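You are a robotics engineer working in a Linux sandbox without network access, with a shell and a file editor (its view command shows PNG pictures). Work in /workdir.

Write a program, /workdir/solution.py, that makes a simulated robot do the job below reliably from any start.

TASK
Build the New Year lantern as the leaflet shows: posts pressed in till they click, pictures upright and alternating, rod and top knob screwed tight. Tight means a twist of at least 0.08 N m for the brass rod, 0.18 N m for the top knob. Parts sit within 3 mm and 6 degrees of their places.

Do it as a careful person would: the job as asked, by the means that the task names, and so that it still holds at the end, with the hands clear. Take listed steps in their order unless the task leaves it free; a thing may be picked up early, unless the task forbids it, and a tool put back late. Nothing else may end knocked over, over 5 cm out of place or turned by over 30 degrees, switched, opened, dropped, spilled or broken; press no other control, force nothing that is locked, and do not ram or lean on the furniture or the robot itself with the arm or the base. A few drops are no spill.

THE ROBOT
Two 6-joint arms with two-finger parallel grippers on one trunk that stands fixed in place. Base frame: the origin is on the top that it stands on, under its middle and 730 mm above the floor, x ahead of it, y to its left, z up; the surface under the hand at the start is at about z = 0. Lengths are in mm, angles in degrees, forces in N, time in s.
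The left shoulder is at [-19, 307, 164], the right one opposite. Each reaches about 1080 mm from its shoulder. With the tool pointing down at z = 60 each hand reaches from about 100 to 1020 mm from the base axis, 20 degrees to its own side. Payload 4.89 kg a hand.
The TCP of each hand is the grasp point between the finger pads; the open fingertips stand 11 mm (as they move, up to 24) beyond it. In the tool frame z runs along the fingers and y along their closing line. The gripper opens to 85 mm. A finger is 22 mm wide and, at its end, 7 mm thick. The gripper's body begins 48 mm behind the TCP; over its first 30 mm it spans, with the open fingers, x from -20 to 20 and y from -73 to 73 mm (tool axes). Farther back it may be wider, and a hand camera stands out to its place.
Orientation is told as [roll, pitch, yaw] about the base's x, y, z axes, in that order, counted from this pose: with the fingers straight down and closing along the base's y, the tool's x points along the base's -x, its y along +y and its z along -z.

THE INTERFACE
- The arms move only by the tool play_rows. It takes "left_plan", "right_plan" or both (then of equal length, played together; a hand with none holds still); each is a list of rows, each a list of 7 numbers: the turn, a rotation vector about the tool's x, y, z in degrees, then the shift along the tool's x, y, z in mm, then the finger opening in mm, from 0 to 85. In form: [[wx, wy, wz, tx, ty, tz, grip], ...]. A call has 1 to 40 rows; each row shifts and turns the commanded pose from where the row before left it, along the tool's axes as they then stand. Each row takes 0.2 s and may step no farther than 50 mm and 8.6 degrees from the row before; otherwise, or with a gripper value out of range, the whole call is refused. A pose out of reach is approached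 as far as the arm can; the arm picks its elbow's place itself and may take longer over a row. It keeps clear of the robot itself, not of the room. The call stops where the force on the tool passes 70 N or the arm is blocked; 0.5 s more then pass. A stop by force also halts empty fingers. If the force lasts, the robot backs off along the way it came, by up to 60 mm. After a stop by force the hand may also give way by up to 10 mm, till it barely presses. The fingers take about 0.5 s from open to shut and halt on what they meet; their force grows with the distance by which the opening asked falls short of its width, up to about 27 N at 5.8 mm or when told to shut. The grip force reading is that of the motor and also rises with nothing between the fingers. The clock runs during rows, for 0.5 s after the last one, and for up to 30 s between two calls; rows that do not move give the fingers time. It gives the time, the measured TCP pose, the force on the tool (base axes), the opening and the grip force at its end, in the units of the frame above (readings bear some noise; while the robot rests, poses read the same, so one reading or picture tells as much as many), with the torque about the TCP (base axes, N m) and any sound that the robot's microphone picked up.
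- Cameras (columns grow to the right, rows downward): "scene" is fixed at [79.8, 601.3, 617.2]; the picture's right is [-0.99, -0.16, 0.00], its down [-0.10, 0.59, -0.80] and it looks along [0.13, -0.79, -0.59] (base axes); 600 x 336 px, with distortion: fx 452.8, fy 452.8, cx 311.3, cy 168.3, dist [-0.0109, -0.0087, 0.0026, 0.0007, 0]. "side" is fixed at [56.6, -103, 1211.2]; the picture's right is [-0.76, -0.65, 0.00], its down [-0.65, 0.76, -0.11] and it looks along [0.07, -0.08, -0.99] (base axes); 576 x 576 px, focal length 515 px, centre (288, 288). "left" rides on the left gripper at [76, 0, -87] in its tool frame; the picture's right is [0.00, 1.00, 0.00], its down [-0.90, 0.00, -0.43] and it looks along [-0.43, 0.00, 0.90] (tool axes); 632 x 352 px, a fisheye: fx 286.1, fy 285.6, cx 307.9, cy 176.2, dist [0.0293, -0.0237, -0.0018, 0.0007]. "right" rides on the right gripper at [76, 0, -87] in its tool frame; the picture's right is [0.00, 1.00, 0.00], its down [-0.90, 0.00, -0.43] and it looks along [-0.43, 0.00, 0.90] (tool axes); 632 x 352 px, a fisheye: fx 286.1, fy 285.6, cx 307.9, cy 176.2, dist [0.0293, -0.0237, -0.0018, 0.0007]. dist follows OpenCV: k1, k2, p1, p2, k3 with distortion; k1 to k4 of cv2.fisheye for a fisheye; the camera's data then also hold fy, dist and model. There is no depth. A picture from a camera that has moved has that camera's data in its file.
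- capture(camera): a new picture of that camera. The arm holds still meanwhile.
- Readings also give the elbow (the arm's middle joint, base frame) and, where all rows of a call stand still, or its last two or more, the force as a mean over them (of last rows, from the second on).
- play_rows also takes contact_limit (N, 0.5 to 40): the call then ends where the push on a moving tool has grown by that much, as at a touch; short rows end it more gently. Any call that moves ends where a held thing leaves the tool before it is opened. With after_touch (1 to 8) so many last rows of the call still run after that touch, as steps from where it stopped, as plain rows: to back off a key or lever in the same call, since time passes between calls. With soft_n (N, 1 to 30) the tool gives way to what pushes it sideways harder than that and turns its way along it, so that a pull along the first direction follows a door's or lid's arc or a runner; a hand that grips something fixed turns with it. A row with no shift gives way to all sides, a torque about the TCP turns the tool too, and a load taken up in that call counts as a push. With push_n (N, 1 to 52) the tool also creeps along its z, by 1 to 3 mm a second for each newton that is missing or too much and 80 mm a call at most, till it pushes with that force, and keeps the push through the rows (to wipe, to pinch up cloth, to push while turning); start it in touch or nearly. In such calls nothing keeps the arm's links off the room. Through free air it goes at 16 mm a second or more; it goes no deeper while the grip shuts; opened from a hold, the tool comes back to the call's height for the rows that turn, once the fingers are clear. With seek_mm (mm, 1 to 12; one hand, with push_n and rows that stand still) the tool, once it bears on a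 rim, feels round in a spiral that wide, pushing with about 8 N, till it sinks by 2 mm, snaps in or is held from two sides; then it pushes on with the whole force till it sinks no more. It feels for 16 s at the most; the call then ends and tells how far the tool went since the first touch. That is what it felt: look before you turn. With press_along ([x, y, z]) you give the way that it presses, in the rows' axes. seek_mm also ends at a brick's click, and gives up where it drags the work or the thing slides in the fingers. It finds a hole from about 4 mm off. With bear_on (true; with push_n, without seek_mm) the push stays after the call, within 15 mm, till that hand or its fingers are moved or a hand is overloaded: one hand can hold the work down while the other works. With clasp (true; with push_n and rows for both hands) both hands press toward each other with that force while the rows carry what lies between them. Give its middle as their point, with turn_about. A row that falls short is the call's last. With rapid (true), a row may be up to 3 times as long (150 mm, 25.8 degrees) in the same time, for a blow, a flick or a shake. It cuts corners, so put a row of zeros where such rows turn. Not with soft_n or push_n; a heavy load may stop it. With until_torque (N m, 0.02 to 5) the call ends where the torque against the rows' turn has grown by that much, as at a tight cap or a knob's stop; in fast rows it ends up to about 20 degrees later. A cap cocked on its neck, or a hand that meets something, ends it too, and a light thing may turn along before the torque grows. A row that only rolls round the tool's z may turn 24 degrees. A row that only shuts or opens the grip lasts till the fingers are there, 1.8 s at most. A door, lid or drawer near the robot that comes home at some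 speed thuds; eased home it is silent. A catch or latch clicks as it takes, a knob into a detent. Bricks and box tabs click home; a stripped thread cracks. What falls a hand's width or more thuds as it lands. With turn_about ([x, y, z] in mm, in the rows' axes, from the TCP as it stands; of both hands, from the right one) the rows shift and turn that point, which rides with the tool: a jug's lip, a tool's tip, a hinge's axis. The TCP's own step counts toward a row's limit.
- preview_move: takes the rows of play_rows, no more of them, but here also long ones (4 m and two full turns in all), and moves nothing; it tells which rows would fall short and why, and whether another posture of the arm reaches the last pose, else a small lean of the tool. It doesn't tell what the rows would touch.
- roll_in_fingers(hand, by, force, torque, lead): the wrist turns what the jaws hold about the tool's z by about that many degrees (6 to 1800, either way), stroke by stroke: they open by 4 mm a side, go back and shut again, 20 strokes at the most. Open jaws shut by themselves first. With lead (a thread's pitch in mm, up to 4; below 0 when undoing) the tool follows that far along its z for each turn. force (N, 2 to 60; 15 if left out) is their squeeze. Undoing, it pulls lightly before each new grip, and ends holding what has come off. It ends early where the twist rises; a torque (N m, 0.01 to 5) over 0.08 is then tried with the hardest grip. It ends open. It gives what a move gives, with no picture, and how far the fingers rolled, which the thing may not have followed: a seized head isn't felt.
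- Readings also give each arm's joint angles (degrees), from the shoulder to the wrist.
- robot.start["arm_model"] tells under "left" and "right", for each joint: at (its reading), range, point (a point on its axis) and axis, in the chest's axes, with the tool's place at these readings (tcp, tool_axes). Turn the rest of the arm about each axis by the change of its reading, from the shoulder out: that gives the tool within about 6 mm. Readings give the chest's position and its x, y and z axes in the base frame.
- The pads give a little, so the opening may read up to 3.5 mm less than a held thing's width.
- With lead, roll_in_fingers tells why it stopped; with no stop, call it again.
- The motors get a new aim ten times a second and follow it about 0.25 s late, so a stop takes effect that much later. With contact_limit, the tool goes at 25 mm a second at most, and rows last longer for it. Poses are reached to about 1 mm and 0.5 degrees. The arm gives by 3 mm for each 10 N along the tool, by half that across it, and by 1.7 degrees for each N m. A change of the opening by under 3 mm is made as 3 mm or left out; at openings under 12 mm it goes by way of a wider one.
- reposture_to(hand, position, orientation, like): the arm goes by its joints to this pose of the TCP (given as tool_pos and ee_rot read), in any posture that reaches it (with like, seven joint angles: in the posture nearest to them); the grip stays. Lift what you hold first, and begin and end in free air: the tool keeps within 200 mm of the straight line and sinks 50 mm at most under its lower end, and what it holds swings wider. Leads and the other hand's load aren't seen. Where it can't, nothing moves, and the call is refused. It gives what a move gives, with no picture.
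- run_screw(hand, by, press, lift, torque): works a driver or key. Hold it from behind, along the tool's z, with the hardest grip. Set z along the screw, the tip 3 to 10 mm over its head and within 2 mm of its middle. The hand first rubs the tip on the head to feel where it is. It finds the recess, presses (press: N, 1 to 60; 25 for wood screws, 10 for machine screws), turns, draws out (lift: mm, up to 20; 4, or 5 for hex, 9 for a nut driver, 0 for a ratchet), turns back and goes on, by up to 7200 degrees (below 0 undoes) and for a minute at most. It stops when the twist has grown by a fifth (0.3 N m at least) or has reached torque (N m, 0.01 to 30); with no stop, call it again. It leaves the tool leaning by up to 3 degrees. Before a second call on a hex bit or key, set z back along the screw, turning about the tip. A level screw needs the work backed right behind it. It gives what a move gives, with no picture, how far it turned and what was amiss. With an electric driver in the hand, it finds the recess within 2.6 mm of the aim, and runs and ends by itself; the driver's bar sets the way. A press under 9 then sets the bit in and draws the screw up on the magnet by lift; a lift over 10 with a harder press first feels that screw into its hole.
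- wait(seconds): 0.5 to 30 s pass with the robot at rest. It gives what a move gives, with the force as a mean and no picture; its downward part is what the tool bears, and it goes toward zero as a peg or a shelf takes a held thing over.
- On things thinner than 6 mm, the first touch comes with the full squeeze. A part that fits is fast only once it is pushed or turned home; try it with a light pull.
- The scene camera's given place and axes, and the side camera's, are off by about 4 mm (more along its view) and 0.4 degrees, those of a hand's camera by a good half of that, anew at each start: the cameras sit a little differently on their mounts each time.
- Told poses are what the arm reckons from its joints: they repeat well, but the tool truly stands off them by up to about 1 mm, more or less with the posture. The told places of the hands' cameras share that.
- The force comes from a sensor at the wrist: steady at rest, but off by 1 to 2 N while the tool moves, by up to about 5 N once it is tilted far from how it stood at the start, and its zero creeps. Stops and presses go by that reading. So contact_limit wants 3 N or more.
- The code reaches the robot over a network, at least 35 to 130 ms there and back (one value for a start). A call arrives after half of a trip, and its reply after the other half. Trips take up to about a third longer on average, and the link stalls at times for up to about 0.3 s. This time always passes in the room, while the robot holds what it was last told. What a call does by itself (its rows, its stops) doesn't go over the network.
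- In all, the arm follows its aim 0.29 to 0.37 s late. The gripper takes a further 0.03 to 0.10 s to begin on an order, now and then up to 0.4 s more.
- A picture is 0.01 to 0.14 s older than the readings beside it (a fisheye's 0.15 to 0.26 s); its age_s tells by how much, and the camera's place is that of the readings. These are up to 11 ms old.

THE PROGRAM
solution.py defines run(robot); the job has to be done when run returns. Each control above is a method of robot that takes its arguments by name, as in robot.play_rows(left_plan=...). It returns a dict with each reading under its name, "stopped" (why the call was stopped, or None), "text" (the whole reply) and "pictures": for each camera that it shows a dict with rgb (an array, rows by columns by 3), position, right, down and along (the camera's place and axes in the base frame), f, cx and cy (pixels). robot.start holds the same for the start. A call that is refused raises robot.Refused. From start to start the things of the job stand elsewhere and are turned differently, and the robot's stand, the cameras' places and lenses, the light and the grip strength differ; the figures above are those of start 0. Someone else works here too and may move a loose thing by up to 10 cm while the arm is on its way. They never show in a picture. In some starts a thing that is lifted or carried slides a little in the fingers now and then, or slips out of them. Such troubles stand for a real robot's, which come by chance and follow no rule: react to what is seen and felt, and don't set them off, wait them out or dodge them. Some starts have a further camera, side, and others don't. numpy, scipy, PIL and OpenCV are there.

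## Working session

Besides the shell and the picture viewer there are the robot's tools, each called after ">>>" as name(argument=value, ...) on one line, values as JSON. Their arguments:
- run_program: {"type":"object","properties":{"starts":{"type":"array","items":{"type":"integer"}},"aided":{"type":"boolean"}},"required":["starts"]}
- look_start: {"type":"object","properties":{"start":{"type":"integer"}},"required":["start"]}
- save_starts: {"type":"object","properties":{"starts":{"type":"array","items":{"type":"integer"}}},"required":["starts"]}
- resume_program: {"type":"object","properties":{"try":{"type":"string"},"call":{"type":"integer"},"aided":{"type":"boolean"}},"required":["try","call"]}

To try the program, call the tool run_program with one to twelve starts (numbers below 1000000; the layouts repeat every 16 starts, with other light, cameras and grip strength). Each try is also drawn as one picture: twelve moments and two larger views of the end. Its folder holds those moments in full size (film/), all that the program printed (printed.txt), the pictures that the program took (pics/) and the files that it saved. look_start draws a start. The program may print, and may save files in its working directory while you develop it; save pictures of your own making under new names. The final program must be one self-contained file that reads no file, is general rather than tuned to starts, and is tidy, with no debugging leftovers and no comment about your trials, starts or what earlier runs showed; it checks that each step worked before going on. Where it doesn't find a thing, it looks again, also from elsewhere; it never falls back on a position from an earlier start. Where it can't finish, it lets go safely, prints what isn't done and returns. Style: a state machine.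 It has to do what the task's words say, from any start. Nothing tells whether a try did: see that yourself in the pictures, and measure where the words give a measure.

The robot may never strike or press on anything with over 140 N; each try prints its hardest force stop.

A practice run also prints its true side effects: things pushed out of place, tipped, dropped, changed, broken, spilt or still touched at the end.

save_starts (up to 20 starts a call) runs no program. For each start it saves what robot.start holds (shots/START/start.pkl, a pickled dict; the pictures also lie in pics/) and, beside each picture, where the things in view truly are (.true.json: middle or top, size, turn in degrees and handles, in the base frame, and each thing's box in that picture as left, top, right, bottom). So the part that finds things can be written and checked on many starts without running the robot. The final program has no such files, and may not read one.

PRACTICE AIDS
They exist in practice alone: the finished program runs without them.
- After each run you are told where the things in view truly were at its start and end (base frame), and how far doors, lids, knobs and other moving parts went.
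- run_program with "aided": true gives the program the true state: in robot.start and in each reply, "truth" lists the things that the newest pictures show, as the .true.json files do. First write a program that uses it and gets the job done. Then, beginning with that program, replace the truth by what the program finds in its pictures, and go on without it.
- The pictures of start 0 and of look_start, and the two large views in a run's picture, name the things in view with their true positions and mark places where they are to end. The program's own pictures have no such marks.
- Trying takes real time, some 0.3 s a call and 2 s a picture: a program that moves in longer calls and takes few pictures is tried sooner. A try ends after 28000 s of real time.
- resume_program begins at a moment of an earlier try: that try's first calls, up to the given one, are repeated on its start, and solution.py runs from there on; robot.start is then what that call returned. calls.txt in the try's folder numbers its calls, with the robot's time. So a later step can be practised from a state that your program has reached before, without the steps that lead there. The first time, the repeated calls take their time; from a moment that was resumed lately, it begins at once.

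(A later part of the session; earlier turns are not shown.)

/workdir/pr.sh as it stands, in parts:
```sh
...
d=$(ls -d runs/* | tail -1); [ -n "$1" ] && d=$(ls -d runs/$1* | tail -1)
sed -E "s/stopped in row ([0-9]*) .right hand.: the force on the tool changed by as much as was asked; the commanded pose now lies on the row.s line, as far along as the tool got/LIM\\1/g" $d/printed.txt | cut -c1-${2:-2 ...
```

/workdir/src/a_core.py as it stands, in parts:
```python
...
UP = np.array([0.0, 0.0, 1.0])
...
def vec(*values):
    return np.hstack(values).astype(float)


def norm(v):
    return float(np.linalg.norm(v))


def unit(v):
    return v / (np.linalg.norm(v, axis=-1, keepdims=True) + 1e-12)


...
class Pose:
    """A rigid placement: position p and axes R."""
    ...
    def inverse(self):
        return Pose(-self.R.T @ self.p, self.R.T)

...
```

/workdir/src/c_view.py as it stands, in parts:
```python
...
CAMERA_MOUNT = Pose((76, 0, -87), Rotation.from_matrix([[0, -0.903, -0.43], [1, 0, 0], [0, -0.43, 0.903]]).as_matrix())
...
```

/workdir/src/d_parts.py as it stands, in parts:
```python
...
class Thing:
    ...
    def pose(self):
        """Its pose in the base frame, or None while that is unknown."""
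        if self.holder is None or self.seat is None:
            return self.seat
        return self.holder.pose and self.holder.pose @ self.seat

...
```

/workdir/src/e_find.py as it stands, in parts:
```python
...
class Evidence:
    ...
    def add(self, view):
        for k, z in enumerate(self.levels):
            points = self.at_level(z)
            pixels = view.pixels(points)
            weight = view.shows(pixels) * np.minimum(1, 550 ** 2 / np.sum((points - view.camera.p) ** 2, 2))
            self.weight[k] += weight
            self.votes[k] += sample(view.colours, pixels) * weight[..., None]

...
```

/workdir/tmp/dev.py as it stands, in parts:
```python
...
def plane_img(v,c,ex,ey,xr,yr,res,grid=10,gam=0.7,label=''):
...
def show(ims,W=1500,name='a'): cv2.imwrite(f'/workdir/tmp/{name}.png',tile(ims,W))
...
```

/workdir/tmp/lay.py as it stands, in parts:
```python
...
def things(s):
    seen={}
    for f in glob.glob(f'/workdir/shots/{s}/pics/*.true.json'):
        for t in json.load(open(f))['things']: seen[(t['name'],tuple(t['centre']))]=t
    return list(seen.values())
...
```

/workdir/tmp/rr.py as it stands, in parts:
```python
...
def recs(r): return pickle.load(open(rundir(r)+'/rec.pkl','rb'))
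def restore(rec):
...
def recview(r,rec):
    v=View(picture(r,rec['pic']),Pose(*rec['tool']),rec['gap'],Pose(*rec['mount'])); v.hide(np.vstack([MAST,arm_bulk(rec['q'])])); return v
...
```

>>> run_program(starts=[2,9], aided=true)

```text
start 2: the program ran to its end; ended at 730 s after 237 calls; force stops 0; side effects: none; picture: runs/032_start2/film.png
truly, at the start (base frame, mm): lantern base middle [359.0, -442.0, 19.0], turned -12.0 degrees; light ring middle [366.0, -871.0, 10.0], turned 89.0 degrees; shade tube middle [145.0, -237.0, 35.0], turned 46.0 degrees; lantern crown middle [475.0, -148.0, 5.0], turned -7.0 degrees; blossom pane middle [271.0, -91.0, 69.0], turned 3.0 degrees; blossom pane middle [273.0, -127.0, 69.0], turned 3.0 degrees; blossom pane middle [274.0, -162.0, 69.0], turned 3.0 degrees; bamboo pane middle [276.0, -198.0, 69.0], turned 3.0 degrees; bamboo pane middle [277.0, -234.0, 69.0], turned 3.0 degrees; bamboo pane middle [279.0, -270.0, 69.0], turned 3.0 degrees; lantern roof middle [415.0, -657.0, 28.0], turned -180.0 degrees; jade ring middle [159.0, -602.0, 5.0], turned -76.0 degrees; brass rod middle [243.0, -752.0, 92.0], turned 180.0 degrees; lantern post middle [222.0, -630.0, 69.0], turned 180.0 degrees; lantern post middle [222.0, -670.0, 69.0], turned 180.0 degrees; lantern post middle [221.0, -710.0, 69.0], turned 180.0 degrees
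truly, at the end (base frame, mm): lantern base middle [422.0, -468.0, 19.0], turned -134.0 degrees; light ring middle [422.0, -469.0, 36.0], turned -166.0 degrees; shade tube middle [422.0, -469.0, 71.0], turned -177.0 degrees; lantern crown middle [479.0, -148.0, 5.0], turned -6.0 degrees; blossom pane middle [271.0, -91.0, 69.0], turned 3.0 degrees; blossom pane middle [273.0, -127.0, 69.0], turned 3.0 degrees; blossom pane middle [274.0, -162.0, 69.0], turned 3.0 degrees; bamboo pane middle [276.0, -198.0, 69.0], turned 3.0 degrees; bamboo pane middle [277.0, -234.0, 69.0], turned 3.0 degrees; bamboo pane middle [279.0, -270.0, 69.0], turned 3.0 degrees; lantern roof middle [415.0, -657.0, 28.0], turned -180.0 degrees; jade ring middle [159.0, -602.0, 5.0], turned -76.0 degrees; brass rod middle [422.0, -468.0, 114.0], turned 159.0 degrees; lantern post middle [373.0, -518.0, 74.0], turned 164.0 degrees; lantern post middle [354.0, -451.0, 74.0], turned 60.0 degrees; lantern post middle [471.0, -418.0, 74.0], turned 88.0 degrees
ok q 0.67 tone None moved [0.8 0.5 0. ] 1.1 
[213 678s]   see post ok q 0.75 tone 0.85 moved [0. 0. 0.] 0.0 err [ 0.1 -0.6 -0.5] yaw 0 tilt 0.0/0
[216 684s]   grasp post gap 14.1 F [-1.1 -0.6  0.3] off [0.  0.1 0.4]
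[217 685s] bring cpu 88
[220 693s]   see post ok q 0.82 tone 0.78 moved [-0.1 -0.4  0.7] 0.0 err [ 0.6 -1.1  0.7] yaw 0 tilt 0.1/0
[220 693s]   see post ok q 0.85 tone 0.79 moved [ 0.1 -0.6  0. ] -0.0 err [ 1.1 -1.3  0. ] yaw 0 tilt 0.3/0
[220 693s]   see base ok q 0.73 tone None moved [0.4 0.4 0. ] -0.3 err [ 0.3 -0.4 -0.5] yaw -1 tilt 0.0/0
[224 699s] fit cpu 88
[225 702s]   lower [-0.1 -0.5 -1.6] F [ 0.  -1.3  2.1]
[226 704s]   stop: stopped in row 5 (right hand): LIM F [ 0.8 -2.1  0.1] p [ 373.3 -518.3  108.5]
[226 704s]    heard: snap
[226 704s]   lower [ 0.5 -0.5 -3. ] F [ 0.8 -2.1  0.1]
[228 707s] check cpu 88
[229 707s]   see base ok q 0.78 tone None moved [-0.4  0.2  0. ] -0.1 err [-0.1 -0.3 -0.5] yaw -1 tilt 0.0/0
[229 707s]   see post ok q 0.85 tone 0.96 moved [-0.2 -0.1  0.6] -0.0 err [-0.4 -0.1  0.8] yaw 0 tilt 0.1/0
[229 707s]   check post True 0.6
[229 707s] next_step cpu 89
[229 707s]   move crown [ 475.4 -147.     0. ] z [ 3. -6. -7.] to [ 421.9 -468.3  116. ] z [-2.  6. -7.] merit 1.16
[229 707s] fetch cpu 89
[232 721s]   see crown ok q 0.87 tone 0.76 moved [-0.8 -1.1  0. ] -0.0 err [-0.3 -0.   0. ] yaw -0 tilt 0.0/0
[235 727s]   grasp crown gap 34.6 F [ 0.1 -0.7  2.3] off [-0.2  0.1  0.3]
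[236 729s] bring cpu 90
[237 730s]   stop: stopped in row 5 (right hand): the held thing left the tool F [ 0.1 -0.7  1.1] p [ 527.  -116.   108.7]
Traceback (most recent call last):
  File "solution.py", line 2007, in run
    try: resume(robot) if RESUME else _run(Spy(robot))
                                      ~~~~^^^^^^^^^^^^
  File "solution.py", line 1941, in run
    job.work(job.wake)
    ~~~~~~~~^^^^^^^^^^
  File "solution.py", line 1936, in work
    state = state()
  File "solution.py", line 1866, in bring
    hand.go(over(step.arrival))
    ~~~~~~~^^^^^^^^^^^^^^^^^^^^
  File "solution.py", line 1434, in go
    self.arm.travel(tool)
    ~~~~~~~~~~~~~~~^^^^^^
  File "solution.py", line 510, in travel
    if not self.follow(waypoints):
           ~~~~~~~~~~~^^^^^^^^^^^
  File "solution.py", line 503, in follow
    return self.play(poses)
           ~~~~~~~~~^^^^^^^
  File "solution.py", line 465, in play
    raise Slipped(f"the {self.held.kind.name} slipped out of the fingers")
<run_path>.Slipped: the crown slipped out of the fingers

start 9: the program ran to its end; ended at 1145 s after 438 calls; force stops 0; side effects: ln roof is still touched; picture: runs/032_start9/film.png
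truly, at the start (base frame, mm): lantern base middle [254.0, -374.0, 19.0], turned -164.0 degrees; light ring middle [315.0, -803.0, 10.0], turned 137.0 degrees; shade tube middle [61.0, -204.0, 35.0], turned 80.0 degrees; lantern crown middle [466.0, -4.0, 5.0], turned -95.0 degrees; blossom pane middle [205.0, -4.0, 69.0], turned 5.0 degrees; blossom pane middle [208.0, -40.0, 69.0], turned 5.0 degrees; blossom pane middle [211.0, -76.0, 69.0], turned 5.0 degrees; bamboo pane middle [214.0, -112.0, 69.0], turned 5.0 degrees; bamboo pane middle [217.0, -148.0, 69.0], turned 5.0 degrees; bamboo pane middle [220.0, -184.0, 69.0], turned 5.0 degrees; lantern roof middle [407.0, -606.0, 28.0], turned -87.0 degrees; jade ring middle [221.0, -773.0, 5.0], turned 74.0 degrees; brass rod middle [233.0, -692.0, 92.0], turned 178.0 degrees; lantern post middle [215.0, -569.0, 69.0], turned 178.0 degrees; lantern post middle [213.0, -609.0, 69.0], turned 178.0 degrees; lantern post middle [212.0, -649.0, 69.0], turned 178.0 degrees
truly, at the end (base frame, mm): lantern base middle [406.0, -301.0, 19.0], turned 13.0 degrees; light ring middle [405.0, -302.0, 36.0], turned -121.0 degrees; shade tube middle [405.0, -302.0, 71.0], turned -178.0 degrees; lantern crown middle [406.0, -301.0, 121.0], turned 73.0 degrees; blossom pane middle [393.0, -241.0, 77.0], turned 13.0 degrees; blossom pane middle [362.0, -342.0, 77.0], turned -47.0 degrees; blossom pane middle [465.0, -318.0, 77.0], turned 73.0 degrees; bamboo pane middle [420.0, -360.0, 77.0], turned 12.0 degrees; bamboo pane middle [451.0, -260.0, 77.0], turned -47.0 degrees; bamboo pane middle [348.0, -283.0, 77.0], turned 72.0 degrees; lantern roof middle [407.0, -301.0, 259.0], turned -160.0 degrees; jade ring middle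 [221.0, -773.0, 5.0], turned 74.0 degrees; brass rod middle [406.0, -301.0, 114.0], turned -171.0 degrees; lantern post middle [386.0, -368.0, 74.0], turned -167.0 degrees; lantern post middle [474.0, -285.0, 74.0], turned 88.0 degrees; lantern post middle [426.0, -234.0, 74.0], turned 118.0 degrees
] yaw -0 tilt 0.1/0
[416 1090s]   check bamboo pane True 3.5
[416 1090s] next_step cpu 99
[416 1090s]   move bamboo pane [ 220.  -183.2    6. ] z [-3. -0. -9.] to [ 347.9 -282.9   22.4] z [-1. -3. -9.] merit 1.24
[416 1090s] fetch cpu 99
[418 1094s]   see rack ok q 0.79 tone None moved [-0.4 -0.   0. ] 0.2 
[418 1094s]   see bamboo pane ok q 0.95 tone 0.88 moved [0.1 0.  0. ] -0.1 err [ 0.1  0.8 -0. ] yaw -0 tilt 0.0/0
[421 1100s]   grasp bamboo pane gap 3.9 F [-0.4 -1.6  0.1] off [0.  0.1 0.1]
[422 1102s] bring cpu 99
[425 1108s]   see bamboo pane ok q 1.00 tone 0.53 moved [ 0.  -0.3 -0.3] 0.2 err [ 0.4  0.5 -0.3] yaw -0 tilt 0.2/0
[425 1108s]   see bamboo pane ok q 1.00 tone 0.53 moved [ 0.1 -0.4  0. ] 0.1 err [ 0.5  0.5 -0. ] yaw -0 tilt 0.3/0
[425 1108s]   see base ok q 0.69 tone None moved [ 0.7 -0.   0. ] -0.1 err [ 0.4 -0.  -0.5] yaw -0 tilt 0.0/0
[426 1111s] fit cpu 99
[427 1119s]   lower [-0.5  0.3  0.2] F [-0.3 -0.5  0.5]
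[429 1122s] check cpu 99
[430 1122s]   see base ok q 0.67 tone None moved [0.1 0.  0. ] 0.1 err [ 0.5  0.  -0.5] yaw -0 tilt 0.0/0
[430 1122s]   see bamboo pane ok q 0.86 tone 0.9 moved [-0.  -0.1  3.5] 0.0 err [ 0.5 -0.1  3.2] yaw 1 tilt 0.2/0
[430 1122s]   check bamboo pane True 3.5
[430 1122s] next_step cpu 99
[430 1122s]   move roof [ 407.4 -605.1    0. ] z [  0.   0. -10.] to [ 406.5 -301.   126. ] z [  0.   0. -10.] merit 1.30
[430 1122s] fetch cpu 102
[432 1129s]   see roof ok q 0.91 tone 0.88 moved [-0.4 -0.7  0. ] 0.3 err [0.  0.2 0. ] yaw -0 tilt 0.0/0
[435 1136s]   grasp roof gap 31.2 F [-0.4  0.   0.1] off [-0.1 -0.1  0.2]
[436 1138s] bring cpu 102
[438 1144s]   see roof ok q 0.33 tone 0.73 moved [0.  0.1 0.6] 0.1 err [-0.6  0.1  0.3] yaw -7 tilt 0.2/0
[438 1144s]   see roof ok q 0.30 tone 0.73 moved [ 0.3 -0.1  0. ] 0.2 err [-0.3 -0.  -0.3] yaw -7 tilt 0.3/0
[438 1144s]   see base NO q 0.00 tone None moved [0. 0. 0.] -3.0 err [ 0.5  0.  -0.5] yaw -3 tilt 0.0/0
Traceback (most recent call last):
  File "solution.py", line 2007, in run
    try: resume(robot) if RESUME else _run(Spy(robot))
                                      ~~~~^^^^^^^^^^^^
  File "solution.py", line 1941, in run
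    job.work(job.wake)
    ~~~~~~~~^^^^^^^^^^
  File "solution.py", line 1936, in work
    state = state()
  File "solution.py", line 1872, in bring
    self.measure_lantern(view)
    ~~~~~~~~~~~~~~~~~~~~^^^^^^
  File "solution.py", line 1860, in measure_lantern
    raise Missing(self.base)
<run_path>.Missing: the base is not where it was
```

```bash
cd /workdir; ls runs | tail -3; sed -E 's/stopped in row ([0-9]*) .right hand.: //' runs/032_start9/printed.txt | grep -v "see \(rack\|stand\)" | awk '/move crown/{f=1} f' | cut -c1-170 | head -120
```

```text
031_start15
032_start2
032_start9
[254 783s]   move crown [465.   -3.2   0. ] z [ 5. -4. -7.] to [ 406.1 -301.   116. ] z [-5.  5. -7.] merit 1.16
[254 783s] fetch cpu 93
[257 795s]   see crown ok q 0.77 tone 0.9 moved [-0.  1.  0.] 0.6 err [-1.   1.8 -0. ] yaw -0 tilt 0.0/0
[260 802s]   grasp crown gap 34.8 F [1.  2.3 2.1] off [ 0.1  0.2 -0.1]
[261 803s] bring cpu 93
[265 821s]   see crown ok q 0.63 tone 0.84 moved [-0.5  0.4 -0.8] -0.2 err [ 1.  -0.9 -0.7] yaw -1 tilt 0.2/0
[265 821s]   see crown ok q 0.69 tone 0.84 moved [-0.8  0.1 -0.2] -0.2 err [ 0.6 -1.1 -0. ] yaw -1 tilt 0.3/0
[265 821s]   see base ok q 0.68 tone None moved [ 0.4 -0.7  0. ] 0.3 err [ 0.5 -0.7 -0.5] yaw -0 tilt 0.0/0
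[268 825s] fit cpu 93
[269 830s]   stop: LIM F [-0.3 -1.8 -0.3] p [ 368.3 -349.5  142.5]
[269 830s]   lower [-0.4  0.1  0.5] F [-0.3 -1.8 -0.3]
[271 833s] check cpu 93
[272 833s]   see base ok q 0.70 tone None moved [-0.1  0.3  0. ] 0.1 err [ 0.4 -0.5 -0.5] yaw -0 tilt 0.0/0
[272 833s]   see crown ok q 0.84 tone 0.89 moved [ 0.   0.2 -0.2] -0.0 err [ 0.4 -0.2 -0.2] yaw -0 tilt 0.2/0
[272 833s]   check crown True -0.2
[272 833s] next_step cpu 93
[272 833s]   move blossom pane [202.   -2.5   6. ] z [-3. -0. -9.] to [ 392.9 -242.4   22.4] z [-3. -1. -9.] merit 1.28
[272 833s] fetch cpu 94
[274 841s]   see blossom pane ok q 0.84 tone 0.9 moved [-0.3  0.2  0. ] -0.5 err [ 0.   0.3 -0. ] yaw -1 tilt 0.1/0
[277 847s]   grasp blossom pane gap 3.9 F [-0.8 -1.7  0.5] off [-0.  -0.1 -0.1]
[278 849s] bring cpu 94
[281 855s]   see blossom pane ok q 0.99 tone 1.0 moved [-0.1 -0.1 -0.2] 0.1 err [0.1 0.7 0. ] yaw 0 tilt 0.5/0
[281 855s]   see blossom pane ok q 0.99 tone 1.0 moved [-0.  -0.2 -0. ] 0.0 err [0.2 0.6 0.2] yaw 0 tilt 0.5/0
[281 855s]   see base ok q 0.72 tone None moved [-0.8  0.1  0. ] 0.1 err [-0.4 -0.3 -0.5] yaw -0 tilt 0.0/0
[283 859s] fit cpu 94
[284 866s]   lower [0.4 0.7 1.5] F [-0.5 -1.6 -0.1]
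[286 870s] check cpu 94
[287 870s]   see base ok q 0.69 tone None moved [0.6 0.3 0. ] -0.3 err [ 0.2 -0.  -0.5] yaw -0 tilt 0.0/0
[287 870s]   see blossom pane ok q 1.00 tone 0.95 moved [-0.   0.   2.6] 0.0 err [-0.2  0.2  2.3] yaw -0 tilt 0.1/0
[287 870s]   check blossom pane True 2.6
[287 870s] next_step cpu 94
[287 870s]   move blossom pane [208.1 -39.7   6. ] z [-3. -0. -9.] to [ 361.6 -342.    22.4] z [-2.  3. -9.] merit 1.26
[287 870s] fetch cpu 95
[289 873s]   see blossom pane ok q 0.96 tone 0.97 moved [ 0.2 -0.7  0. ] 0.3 err [-0.4 -0.5 -0. ] yaw -0 tilt 0.3/0
[292 879s]   grasp blossom pane gap 3.9 F [-0.3 -1.4 -0.2] off [ 0.2  0.  -0. ]
[293 881s] bring cpu 95
[296 889s]   see blossom pane ok q 0.99 tone 1.0 moved [ 0.5 -0.7 -3.5] 0.2 err [ 0.4  0.4 -3.8] yaw -0 tilt 0.3/0
[296 889s]   see base ok q 0.73 tone None moved [ 0.2 -0.4  0. ] -0.3 err [ 0.4 -0.5 -0.5] yaw -1 tilt 0.0/0
[297 891s] fit cpu 95
[298 899s]   lower [0.6 0.3 1.2] F [-0.2 -0.3 -0.4]
[300 902s] check cpu 95
[301 902s]   see base ok q 0.75 tone None moved [ 0.2 -0.1  0. ] 0.3 err [ 0.5 -0.6 -0.5] yaw -0 tilt 0.0/0
[301 902s]   see blossom pane ok q 0.98 tone 0.92 moved [0.  0.1 3.3] 0.0 err [-0.1 -0.2  3. ] yaw -0 tilt 0.3/0
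[301 902s]   check blossom pane True 3.3
[301 902s] next_step cpu 95
[301 902s]   move blossom pane [210.2 -76.    6. ] z [-3. -0. -9.] to [ 464.4 -319.7   22.4] z [-1. -3. -9.] merit 1.24
[301 902s] fetch cpu 96
[303 906s]   see blossom pane ok q 0.84 tone 0.83 moved [-4.2 -0.3  0. ] -0.2 err [-4.3  0.  -0. ] yaw -1 tilt 0.0/0
[306 912s]   grasp blossom pane gap 3.9 F [ 0.  -1.9 -0.7] off [ 0.5 -0.   0.5]
[307 914s] bring cpu 96
[310 922s]   see blossom pane ok q 0.89 tone 0.86 moved [-0.2 -0.1 -1.5] -0.3 err [-1.4 -4.3 -1.5] yaw -1 tilt 0.5/0
[310 922s]   see blossom pane ok q 0.89 tone 0.86 moved [-0.4 -0.1 -0. ] -0.1 err [-1.5 -4.4 -0.1] yaw -0 tilt 0.5/0
[310 922s]   see base ok q 0.70 tone None moved [0.4 1.1 0. ] -0.0 err [ 1.   0.5 -0.5] yaw -0 tilt 0.0/0
[312 925s] fit cpu 96
[313 928s]   stop: LIM F [-0.7 -1.   0.7] p [ 467.6 -313.5  259.2]
[313 928s]   lower [  0.5  -0.1 103.5] F [-0.7 -1.   0.7]
[318 933s]   stop: LIM F [-0.4 -0.4  1.3] p [ 467.5 -313.6  259.2]
[318 933s]   lower [ -0.2  -0.5 103.5] F [-0.4 -0.4  1.3]
[325 942s]   stop: LIM F [-0.9 -1.7  0.6] p [ 466.2 -315.   257.2]
[325 942s]   lower [ -0.3  -1.3 101.5] F [-0.9 -1.7  0.6]
[330 948s]   stop: LIM F [-0.2 -1.2  0.6] p [ 467.5 -312.9  259.2]
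[330 948s]   lower [  0.4  -0.2 103.5] F [-0.2 -1.2  0.6]
[335 953s]   stop: LIM F [ 0.  -0.7  0.8] p [ 467.  -313.8  259.1]
[335 953s]   lower [ -0.1   0.3 103.4] F [ 0.  -0.7  0.8]
[340 959s]   stop: LIM F [-0.4 -1.   0.5] p [ 466.2 -313.2  259.3]
[340 959s]   lower [ -0.3  -0.2 103.6] F [-0.4 -1.   0.5]
[347 967s]   stop: LIM F [-0.9 -1.1  0.2] p [ 467.3 -313.9  259.1]
[347 967s]   lower [ -0.4  -0.1 103.4] F [-0.9 -1.1  0.2]
[353 974s]   stop: LIM F [-0.4 -1.   0.6] p [ 467.8 -312.9  259.2]
[353 974s]   lower [ -0.1  -0.7 103.5] F [-0.4 -1.   0.6]
[357 979s]   stop: LIM F [-0.2 -0.8  0.9] p [ 466.6 -314.2  259. ]
[357 979s]   lower [  0.3   0.3 103.3] F [-0.2 -0.8  0.9]
[360 982s]   stop: LIM F [-0.5 -0.8  0.5] p [ 466.3 -312.5  259.1]
[360 982s]   lower [ -0.2  -0.4 103.4] F [-0.5 -0.8  0.5]
[363 986s]   stop: LIM F [-0.4 -0.2  0.5] p [ 467.3 -314.4  259.1]
[363 986s]   lower [ -0.4   0.2 103.4] F [-0.4 -0.2  0.5]
[369 993s]   stop: LIM F [-0.7 -1.5  1. ] p [ 466.  -313.3  259.1]
[369 993s]   lower [  0.3  -0.  103.4] F [-0.7 -1.5  1. ]
[372 997s]   stop: LIM F [-0.7 -0.9  0.7] p [ 468.6 -313.4  259.2]
[372 997s]   lower [  0.1   0.1 103.5] F [-0.7 -0.9  0.7]
[376 1002s]   stop: LIM F [-0.7 -2.3  0.8] p [ 466.8 -311.9  259.4]
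[376 1002s]   lower [ -0.5  -0.6 103.7] F [-0.7 -2.3  0.8]
[382 1014s]   lower [-0.8 -0.7  1. ] F [-0.5 -1.4  1.2]
[384 1018s] check cpu 96
[385 1018s]   see base ok q 0.71 tone None moved [-0.6  0.4  0. ] -0.0 err [ 0.4  1.  -0.5] yaw -0 tilt 0.0/0
[385 1018s]   see blossom pane ok q 1.00 tone 0.95 moved [0.1 0.  2. ] 0.0 err [-0.4 -0.1  1.7] yaw -0 tilt 0.2/0
[385 1018s]   check blossom pane True 2.0
[385 1018s] next_step cpu 96
[385 1018s]   move bamboo pane [ 213.7 -111.6    6. ] z [-3. -0. -9.] to [ 419.6 -359.2   22.4] z [-3. -1. -9.] merit 1.27
[385 1018s] fetch cpu 97
[387 1023s]   see bamboo pane ok q 0.94 tone 0.84 moved [0.3 0.1 0. ] -0.1 err [ 0.5  0.5 -0. ] yaw -1 tilt 0.0/0
[390 1029s]   grasp bamboo pane gap 3.9 F [-0.8 -1.1 -0.1] off [ 0.  -0.3  0.2]
[391 1031s] bring cpu 97
[394 1041s]   see bamboo pane ok q 0.81 tone 0.65 moved [-0.2 -0.1 -1.2] 0.1 err [ 0.7  0.2 -1.4] yaw 0 tilt 0.1/0
[394 1041s]   see bamboo pane ok q 0.97 tone 0.58 moved [-2.  -0.6  0. ] 0.0 err [-0.3 -0.1 -0.2] yaw 0 tilt 0.9/0
[394 1041s]   see base ok q 0.71 tone None moved [ 0.4 -0.6  0. ] -0.1 err [ 0.8  0.4 -0.5] yaw -1 tilt 0.0/0
[398 1046s] fit cpu 98
[399 1054s]   lower [ 0.4 -0.2  0.4] F [-1.  -0.7  0.5]
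[401 1058s] check cpu 98
[402 1058s]   see base ok q 0.68 tone None moved [ 0.1 -0.   0. ] -0.0 err [ 0.9  0.3 -0.5] yaw -1 tilt 0.0/0
[402 1058s]   see bamboo pane ok q 0.91 tone 0.95 moved [0.  0.1 3.1] -0.0 err [0.1 0.5 2.8] yaw 0 tilt 0.2/0
[402 1058s]   check bamboo pane True 3.1
[402 1058s] next_step cpu 98
[402 1058s]   move bamboo pane [ 216.8 -147.5    6. ] z [-3. -0. -9.] to [ 451.6 -259.7   22.4] z [-2.  3. -9.] merit 1.25
[402 1058s] fetch cpu 98
[404 1062s]   see bamboo pane ok q 0.84 tone 0.9 moved [0.2 0.  0. ] -0.1 err [ 0.4  0.7 -0. ] yaw -1 tilt 0.0/0
[407 1068s]   grasp bamboo pane gap 3.9 F [-0.5 -1.3 -0.2] off [-0.2 -0.2  0.6]
[408 1070s] bring cpu 98
[411 1077s]   see bamboo pane ok q 0.97 tone 0.56 moved [-0.3  0.2  0.6] 0.1 err [0.2 0.6 0.5] yaw -0 tilt 0.3/0
[411 1077s]   see bamboo pane ok q 0.97 tone 0.56 moved [-0.4  0.2  0. ] 0.0 err [ 0.2  0.6 -0.1] yaw -0 tilt 0.3/0
[411 1077s]   see base ok q 0.73 tone None moved [-1.1  0.1  0. ] 0.3 err [-0.2  0.4 -0.5] yaw -0 tilt 0.0/0
[412 1079s] fit cpu 98
[413 1087s]   lower [ 0.1 -0.1  1.2] F [-0.7 -0.1  0. ]
[415 1090s] check cpu 99
[416 1090s]   see base ok q 0.70 tone None moved [-0.1 -0.4  0. ] -0.2 err [-0.2 -0.  -0.5] yaw -0 tilt 0.0/0
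[416 1090s]   see bamboo pane ok q 0.95 tone 0.86 moved [0.  0.  3.5] 0.0 err [-0.7  0.1  3.2] yaw -0 tilt 0.1/0
[416 1090s]   check bamboo pane True 3.5
[416 1090s] next_step cpu 99
[416 1090s]   move bamboo pane [ 220.  -183.2    6. ] z [-3. -0. -9.] to [ 347.9 -282.9   22.4] z [-1. -3. -9.] merit 1.24
[416 1090s] fetch cpu 99
```

View /workdir/runs/032_start9/film.png

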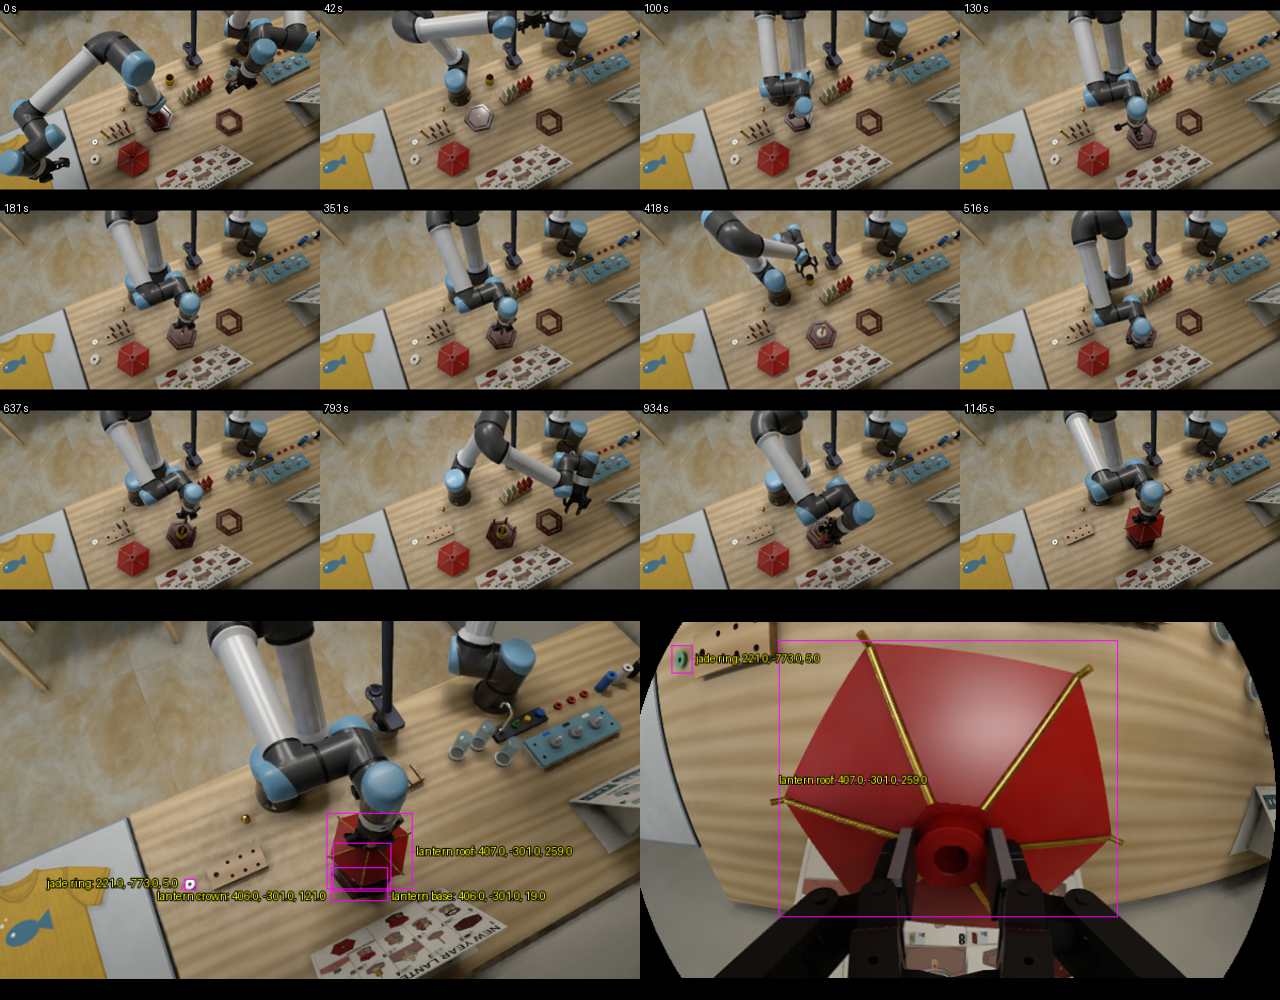

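```bash
cd /workdir; ls -la --time-style=full-iso runs/032_start2/ runs/032_start9/ | cut -c30-120; stat -c '%y %n' runs/032_start*/pics/00[01]* | head; python tmp/rr.py 032_start9 303 310 430 432 438
```

```text
4096 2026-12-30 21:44:07.395752522 +0000 .
4096 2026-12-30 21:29:35.483715747 +0000 ..
5001 1970-01-01 00:00:00.000000000 +0000 calls.txt
4096 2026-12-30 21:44:07.371752521 +0000 film
1630 1970-01-01 00:00:00.000000000 +0000 film.png
4096 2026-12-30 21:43:37.642771728 +0000 pics
4542 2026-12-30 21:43:46.127751625 +0000 printed.txt
6878 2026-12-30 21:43:46.132340360 +0000 rec.pkl
0078 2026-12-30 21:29:35.495934858 +0000 solution.py



4096 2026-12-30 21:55:17.407780782 +0000 .
4096 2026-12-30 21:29:35.483715747 +0000 ..
9445 1970-01-01 00:00:00.000000000 +0000 calls.txt
4096 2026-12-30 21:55:17.367780781 +0000 film
0287 1970-01-01 00:00:00.000000000 +0000 film.png
4096 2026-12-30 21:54:44.303412360 +0000 pics
6015 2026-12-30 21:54:44.391779390 +0000 printed.txt
4000 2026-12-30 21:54:44.399779390 +0000 rec.pkl
0078 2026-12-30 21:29:34.978526368 +0000 solution.py
1970-01-01 00:00:00.000000000 +0000 runs/032_start2/pics/000_left.json
1970-01-01 00:00:00.000000000 +0000 runs/032_start2/pics/000_left.png
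1970-01-01 00:00:00.000000000 +0000 runs/032_start2/pics/000_right.json
1970-01-01 00:00:00.000000000 +0000 runs/032_start2/pics/000_right.png
1970-01-01 00:00:00.000000000 +0000 runs/032_start2/pics/000_scene.json
1970-01-01 00:00:00.000000000 +0000 runs/032_start2/pics/000_scene.png
1970-01-01 00:00:00.000000000 +0000 runs/032_start2/pics/000_side.json
1970-01-01 00:00:00.000000000 +0000 runs/032_start2/pics/000_side.png
1970-01-01 00:00:00.000000000 +0000 runs/032_start9/pics/000_left.json
1970-01-01 00:00:00.000000000 +0000 runs/032_start9/pics/000_left.png
```

View /workdir/tmp/a.png

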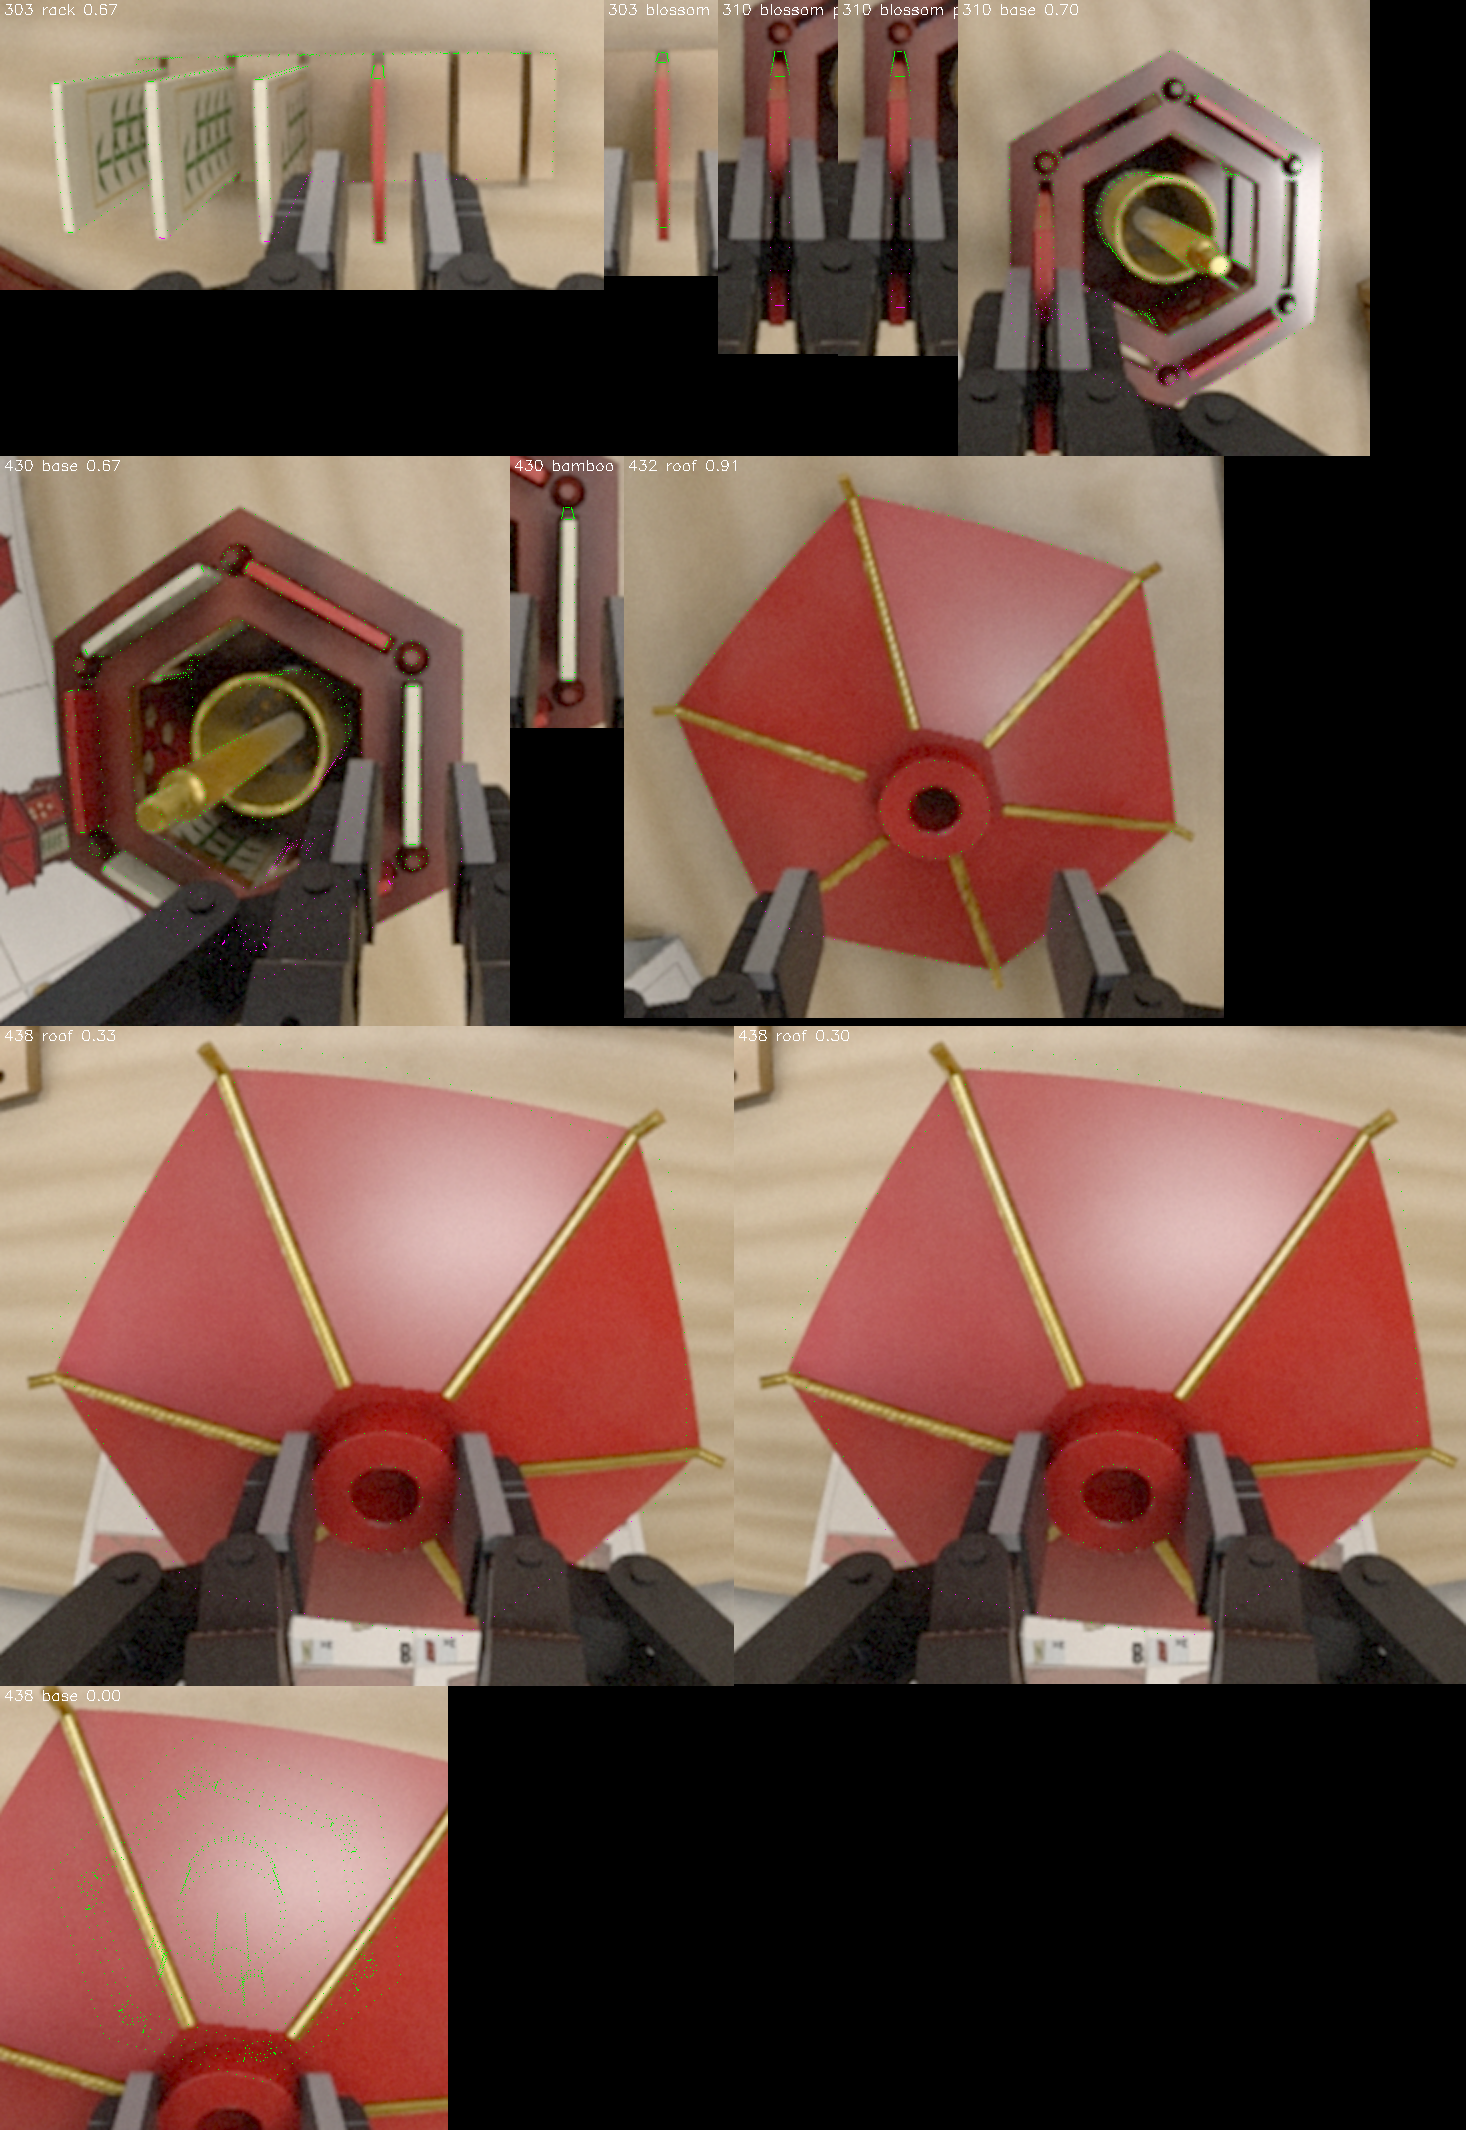

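```bash
cd /workdir; cat > tmp/t8.py <<'E'
exec(open('/workdir/tmp/rr.py').read())
r='032_start9'; R=[x for x in recs(r) if x['thing'] is not None]
ims=[]
for idx in (16,21):
    best=[]
    for rec in R:
        job=restore(rec); th=job.world.things[idx]
        if th.holder is not job.rack: continue
        cam=Pose(*rec['tool'])@CAMERA_MOUNT; loc=th.pose.inverse()(cam.p); d=loc-vec(0,0,63)
        if loc[1]*(1 if idx==16 else -1)<0: continue
        ang=(unit(th.pose((0,0,63))-cam.p)@cam.R[:,2])
        if ang>0.55: best.append((abs(d[1])/norm(d)**2,rec['pic'],rec))
    best.sort(key=lambda b:-b[0]); seen=set()
    for b in best:
        if b[1] in seen or len(seen)>1: continue
        seen.add(b[1]); rec=b[2]; job=restore(rec); th=job.world.things[idx]; v=recview(r,rec); s=1 if idx==16 else -1
        ims.append(plane_img(v,th.pose((0,2*s,0)),th.pose.R[:,0],UP,(-35,35),(-5,135),0.25,label=f'{idx} {b[1]}'))
    print(idx,th.kind.name,[(round(b[0]*1e3,2),b[1]) for b in best[:6]])
# faces seen in the finished frame
rec=[x for x in R if x['pic']==432][0]
show(ims,1600)
E
python tmp/t8.py; ls runs/0{18,19,20}*/pics | head -60
```

```text
16 blossom pane [(np.float64(0.02), 274), (np.float64(0.01), 274)]
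21 bamboo pane [(np.float64(3.02), 28), (np.float64(2.84), 198), (np.float64(2.84), 198), (np.float64(2.84), 198), (np.float64(2.11), 89), (np.float64(2.11), 89)]
runs/018_start2/pics:
309_right.json
309_right.png
312_right.json
312_right.png
314_right.json
314_right.png
320_right.json
320_right.png
323_right.json
323_right.png
328_right.json
328_right.png
330_right.json
330_right.png
333_right.json
333_right.png
334_right.json
334_right.png
337_right.json
337_right.png
339_right.json
339_right.png
347_right.json
347_right.png

runs/019_start2/pics:
348_right.json
348_right.png
351_right.json
351_right.png
353_right.json
353_right.png
355_right.json
355_right.png
357_right.json
357_right.png
360_right.json
360_right.png
362_right.json
362_right.png
364_right.json
364_right.png

runs/020_start2/pics:
310_right.json
310_right.png
313_right.json
313_right.png
315_right.json
315_right.png
320_right.json
320_right.png
323_right.json
323_right.png
329_right.json
329_right.png
332_right.json
332_right.png
335_right.json
```

View /workdir/tmp/a.png

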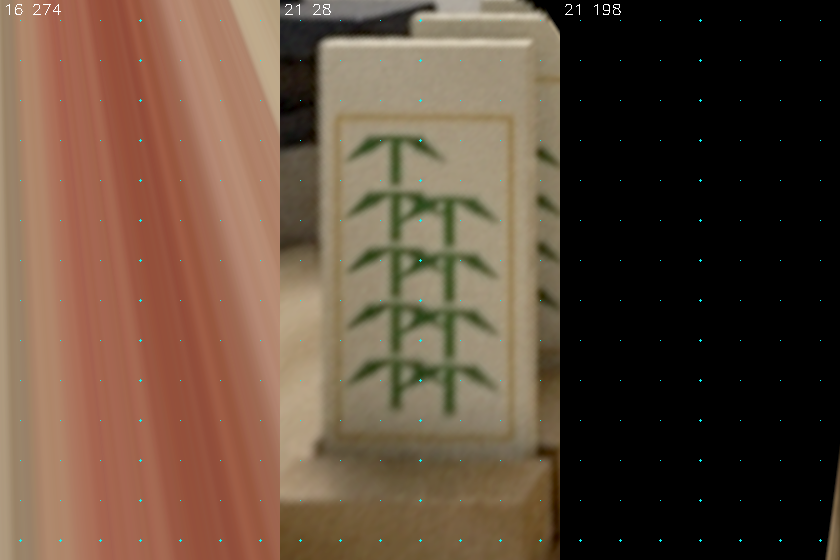

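```bash
cd /workdir; ls -t tmp/*.png | head -40; ls runs/002_start2/pics runs/005_start2/pics runs/007_start2/pics | tr '\n' ' ' | sed 's/[0-9]*_[a-z]*.json//g' | cut -c1-1500
```

```text
tmp/a.png
tmp/map15.png
tmp/map13.png
tmp/map8.png
tmp/map11.png
tmp/map7.png
tmp/map1.png
tmp/map3.png
tmp/map10.png
tmp/map0.png
tmp/map14.png
tmp/map9.png
tmp/map6.png
tmp/map5.png
tmp/map4.png
tmp/map12.png
tmp/map2.png
tmp/b.png
tmp/o.png
tmp/m_right.png
tmp/m_left.png
tmp/m_side.png
tmp/m_scene.png
runs/002_start2/pics:  000_left.png  000_right.png  000_scene.png  000_side.png  003_right.png  006_right.png  008_right.png  010_right.png  012_right.png  015_right.png  018_right.png  021_right.png  024_right.png  027_right.png  030_right.png  034_right.png  038_right.png  041_right.png  045_right.png  runs/005_start2/pics:  000_left.png  000_right.png  000_scene.png  000_side.png  024_right.png  026_right.png  036_left.png  037_left.png  038_right.png  042_left.png  043_right.png  047_left.png  048_right.png  051_left.png  052_right.png  056_left.png  057_right.png  runs/007_start2/pics:  000_left.png  000_right.png  000_scene.png  000_side.png 
```

```bash
cd /workdir; python - <<'E'
import cv2,glob,numpy as np
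fs=sorted(glob.glob('runs/002_start2/pics/0[0-9][0-9]_right.png'))[1:]+sorted(glob.glob('runs/005_start2/pics/0[2-9][0-9]_*.png'))
ims=[]
for f in fs:
    im=cv2.resize(cv2.imread(f),(316,176),interpolation=cv2.INTER_AREA); cv2.putText(im,f[5:8]+f[-14:-4],(3,14),0,0.5,(0,255,255)); ims.append(im)
while len(ims)%5: ims.append(ims[0]*0)
cv2.imwrite('tmp/a.png',np.vstack([np.hstack(ims[i:i+5]) for i in range(0,len(ims),5)]))
E
```

```text
(no output)
```

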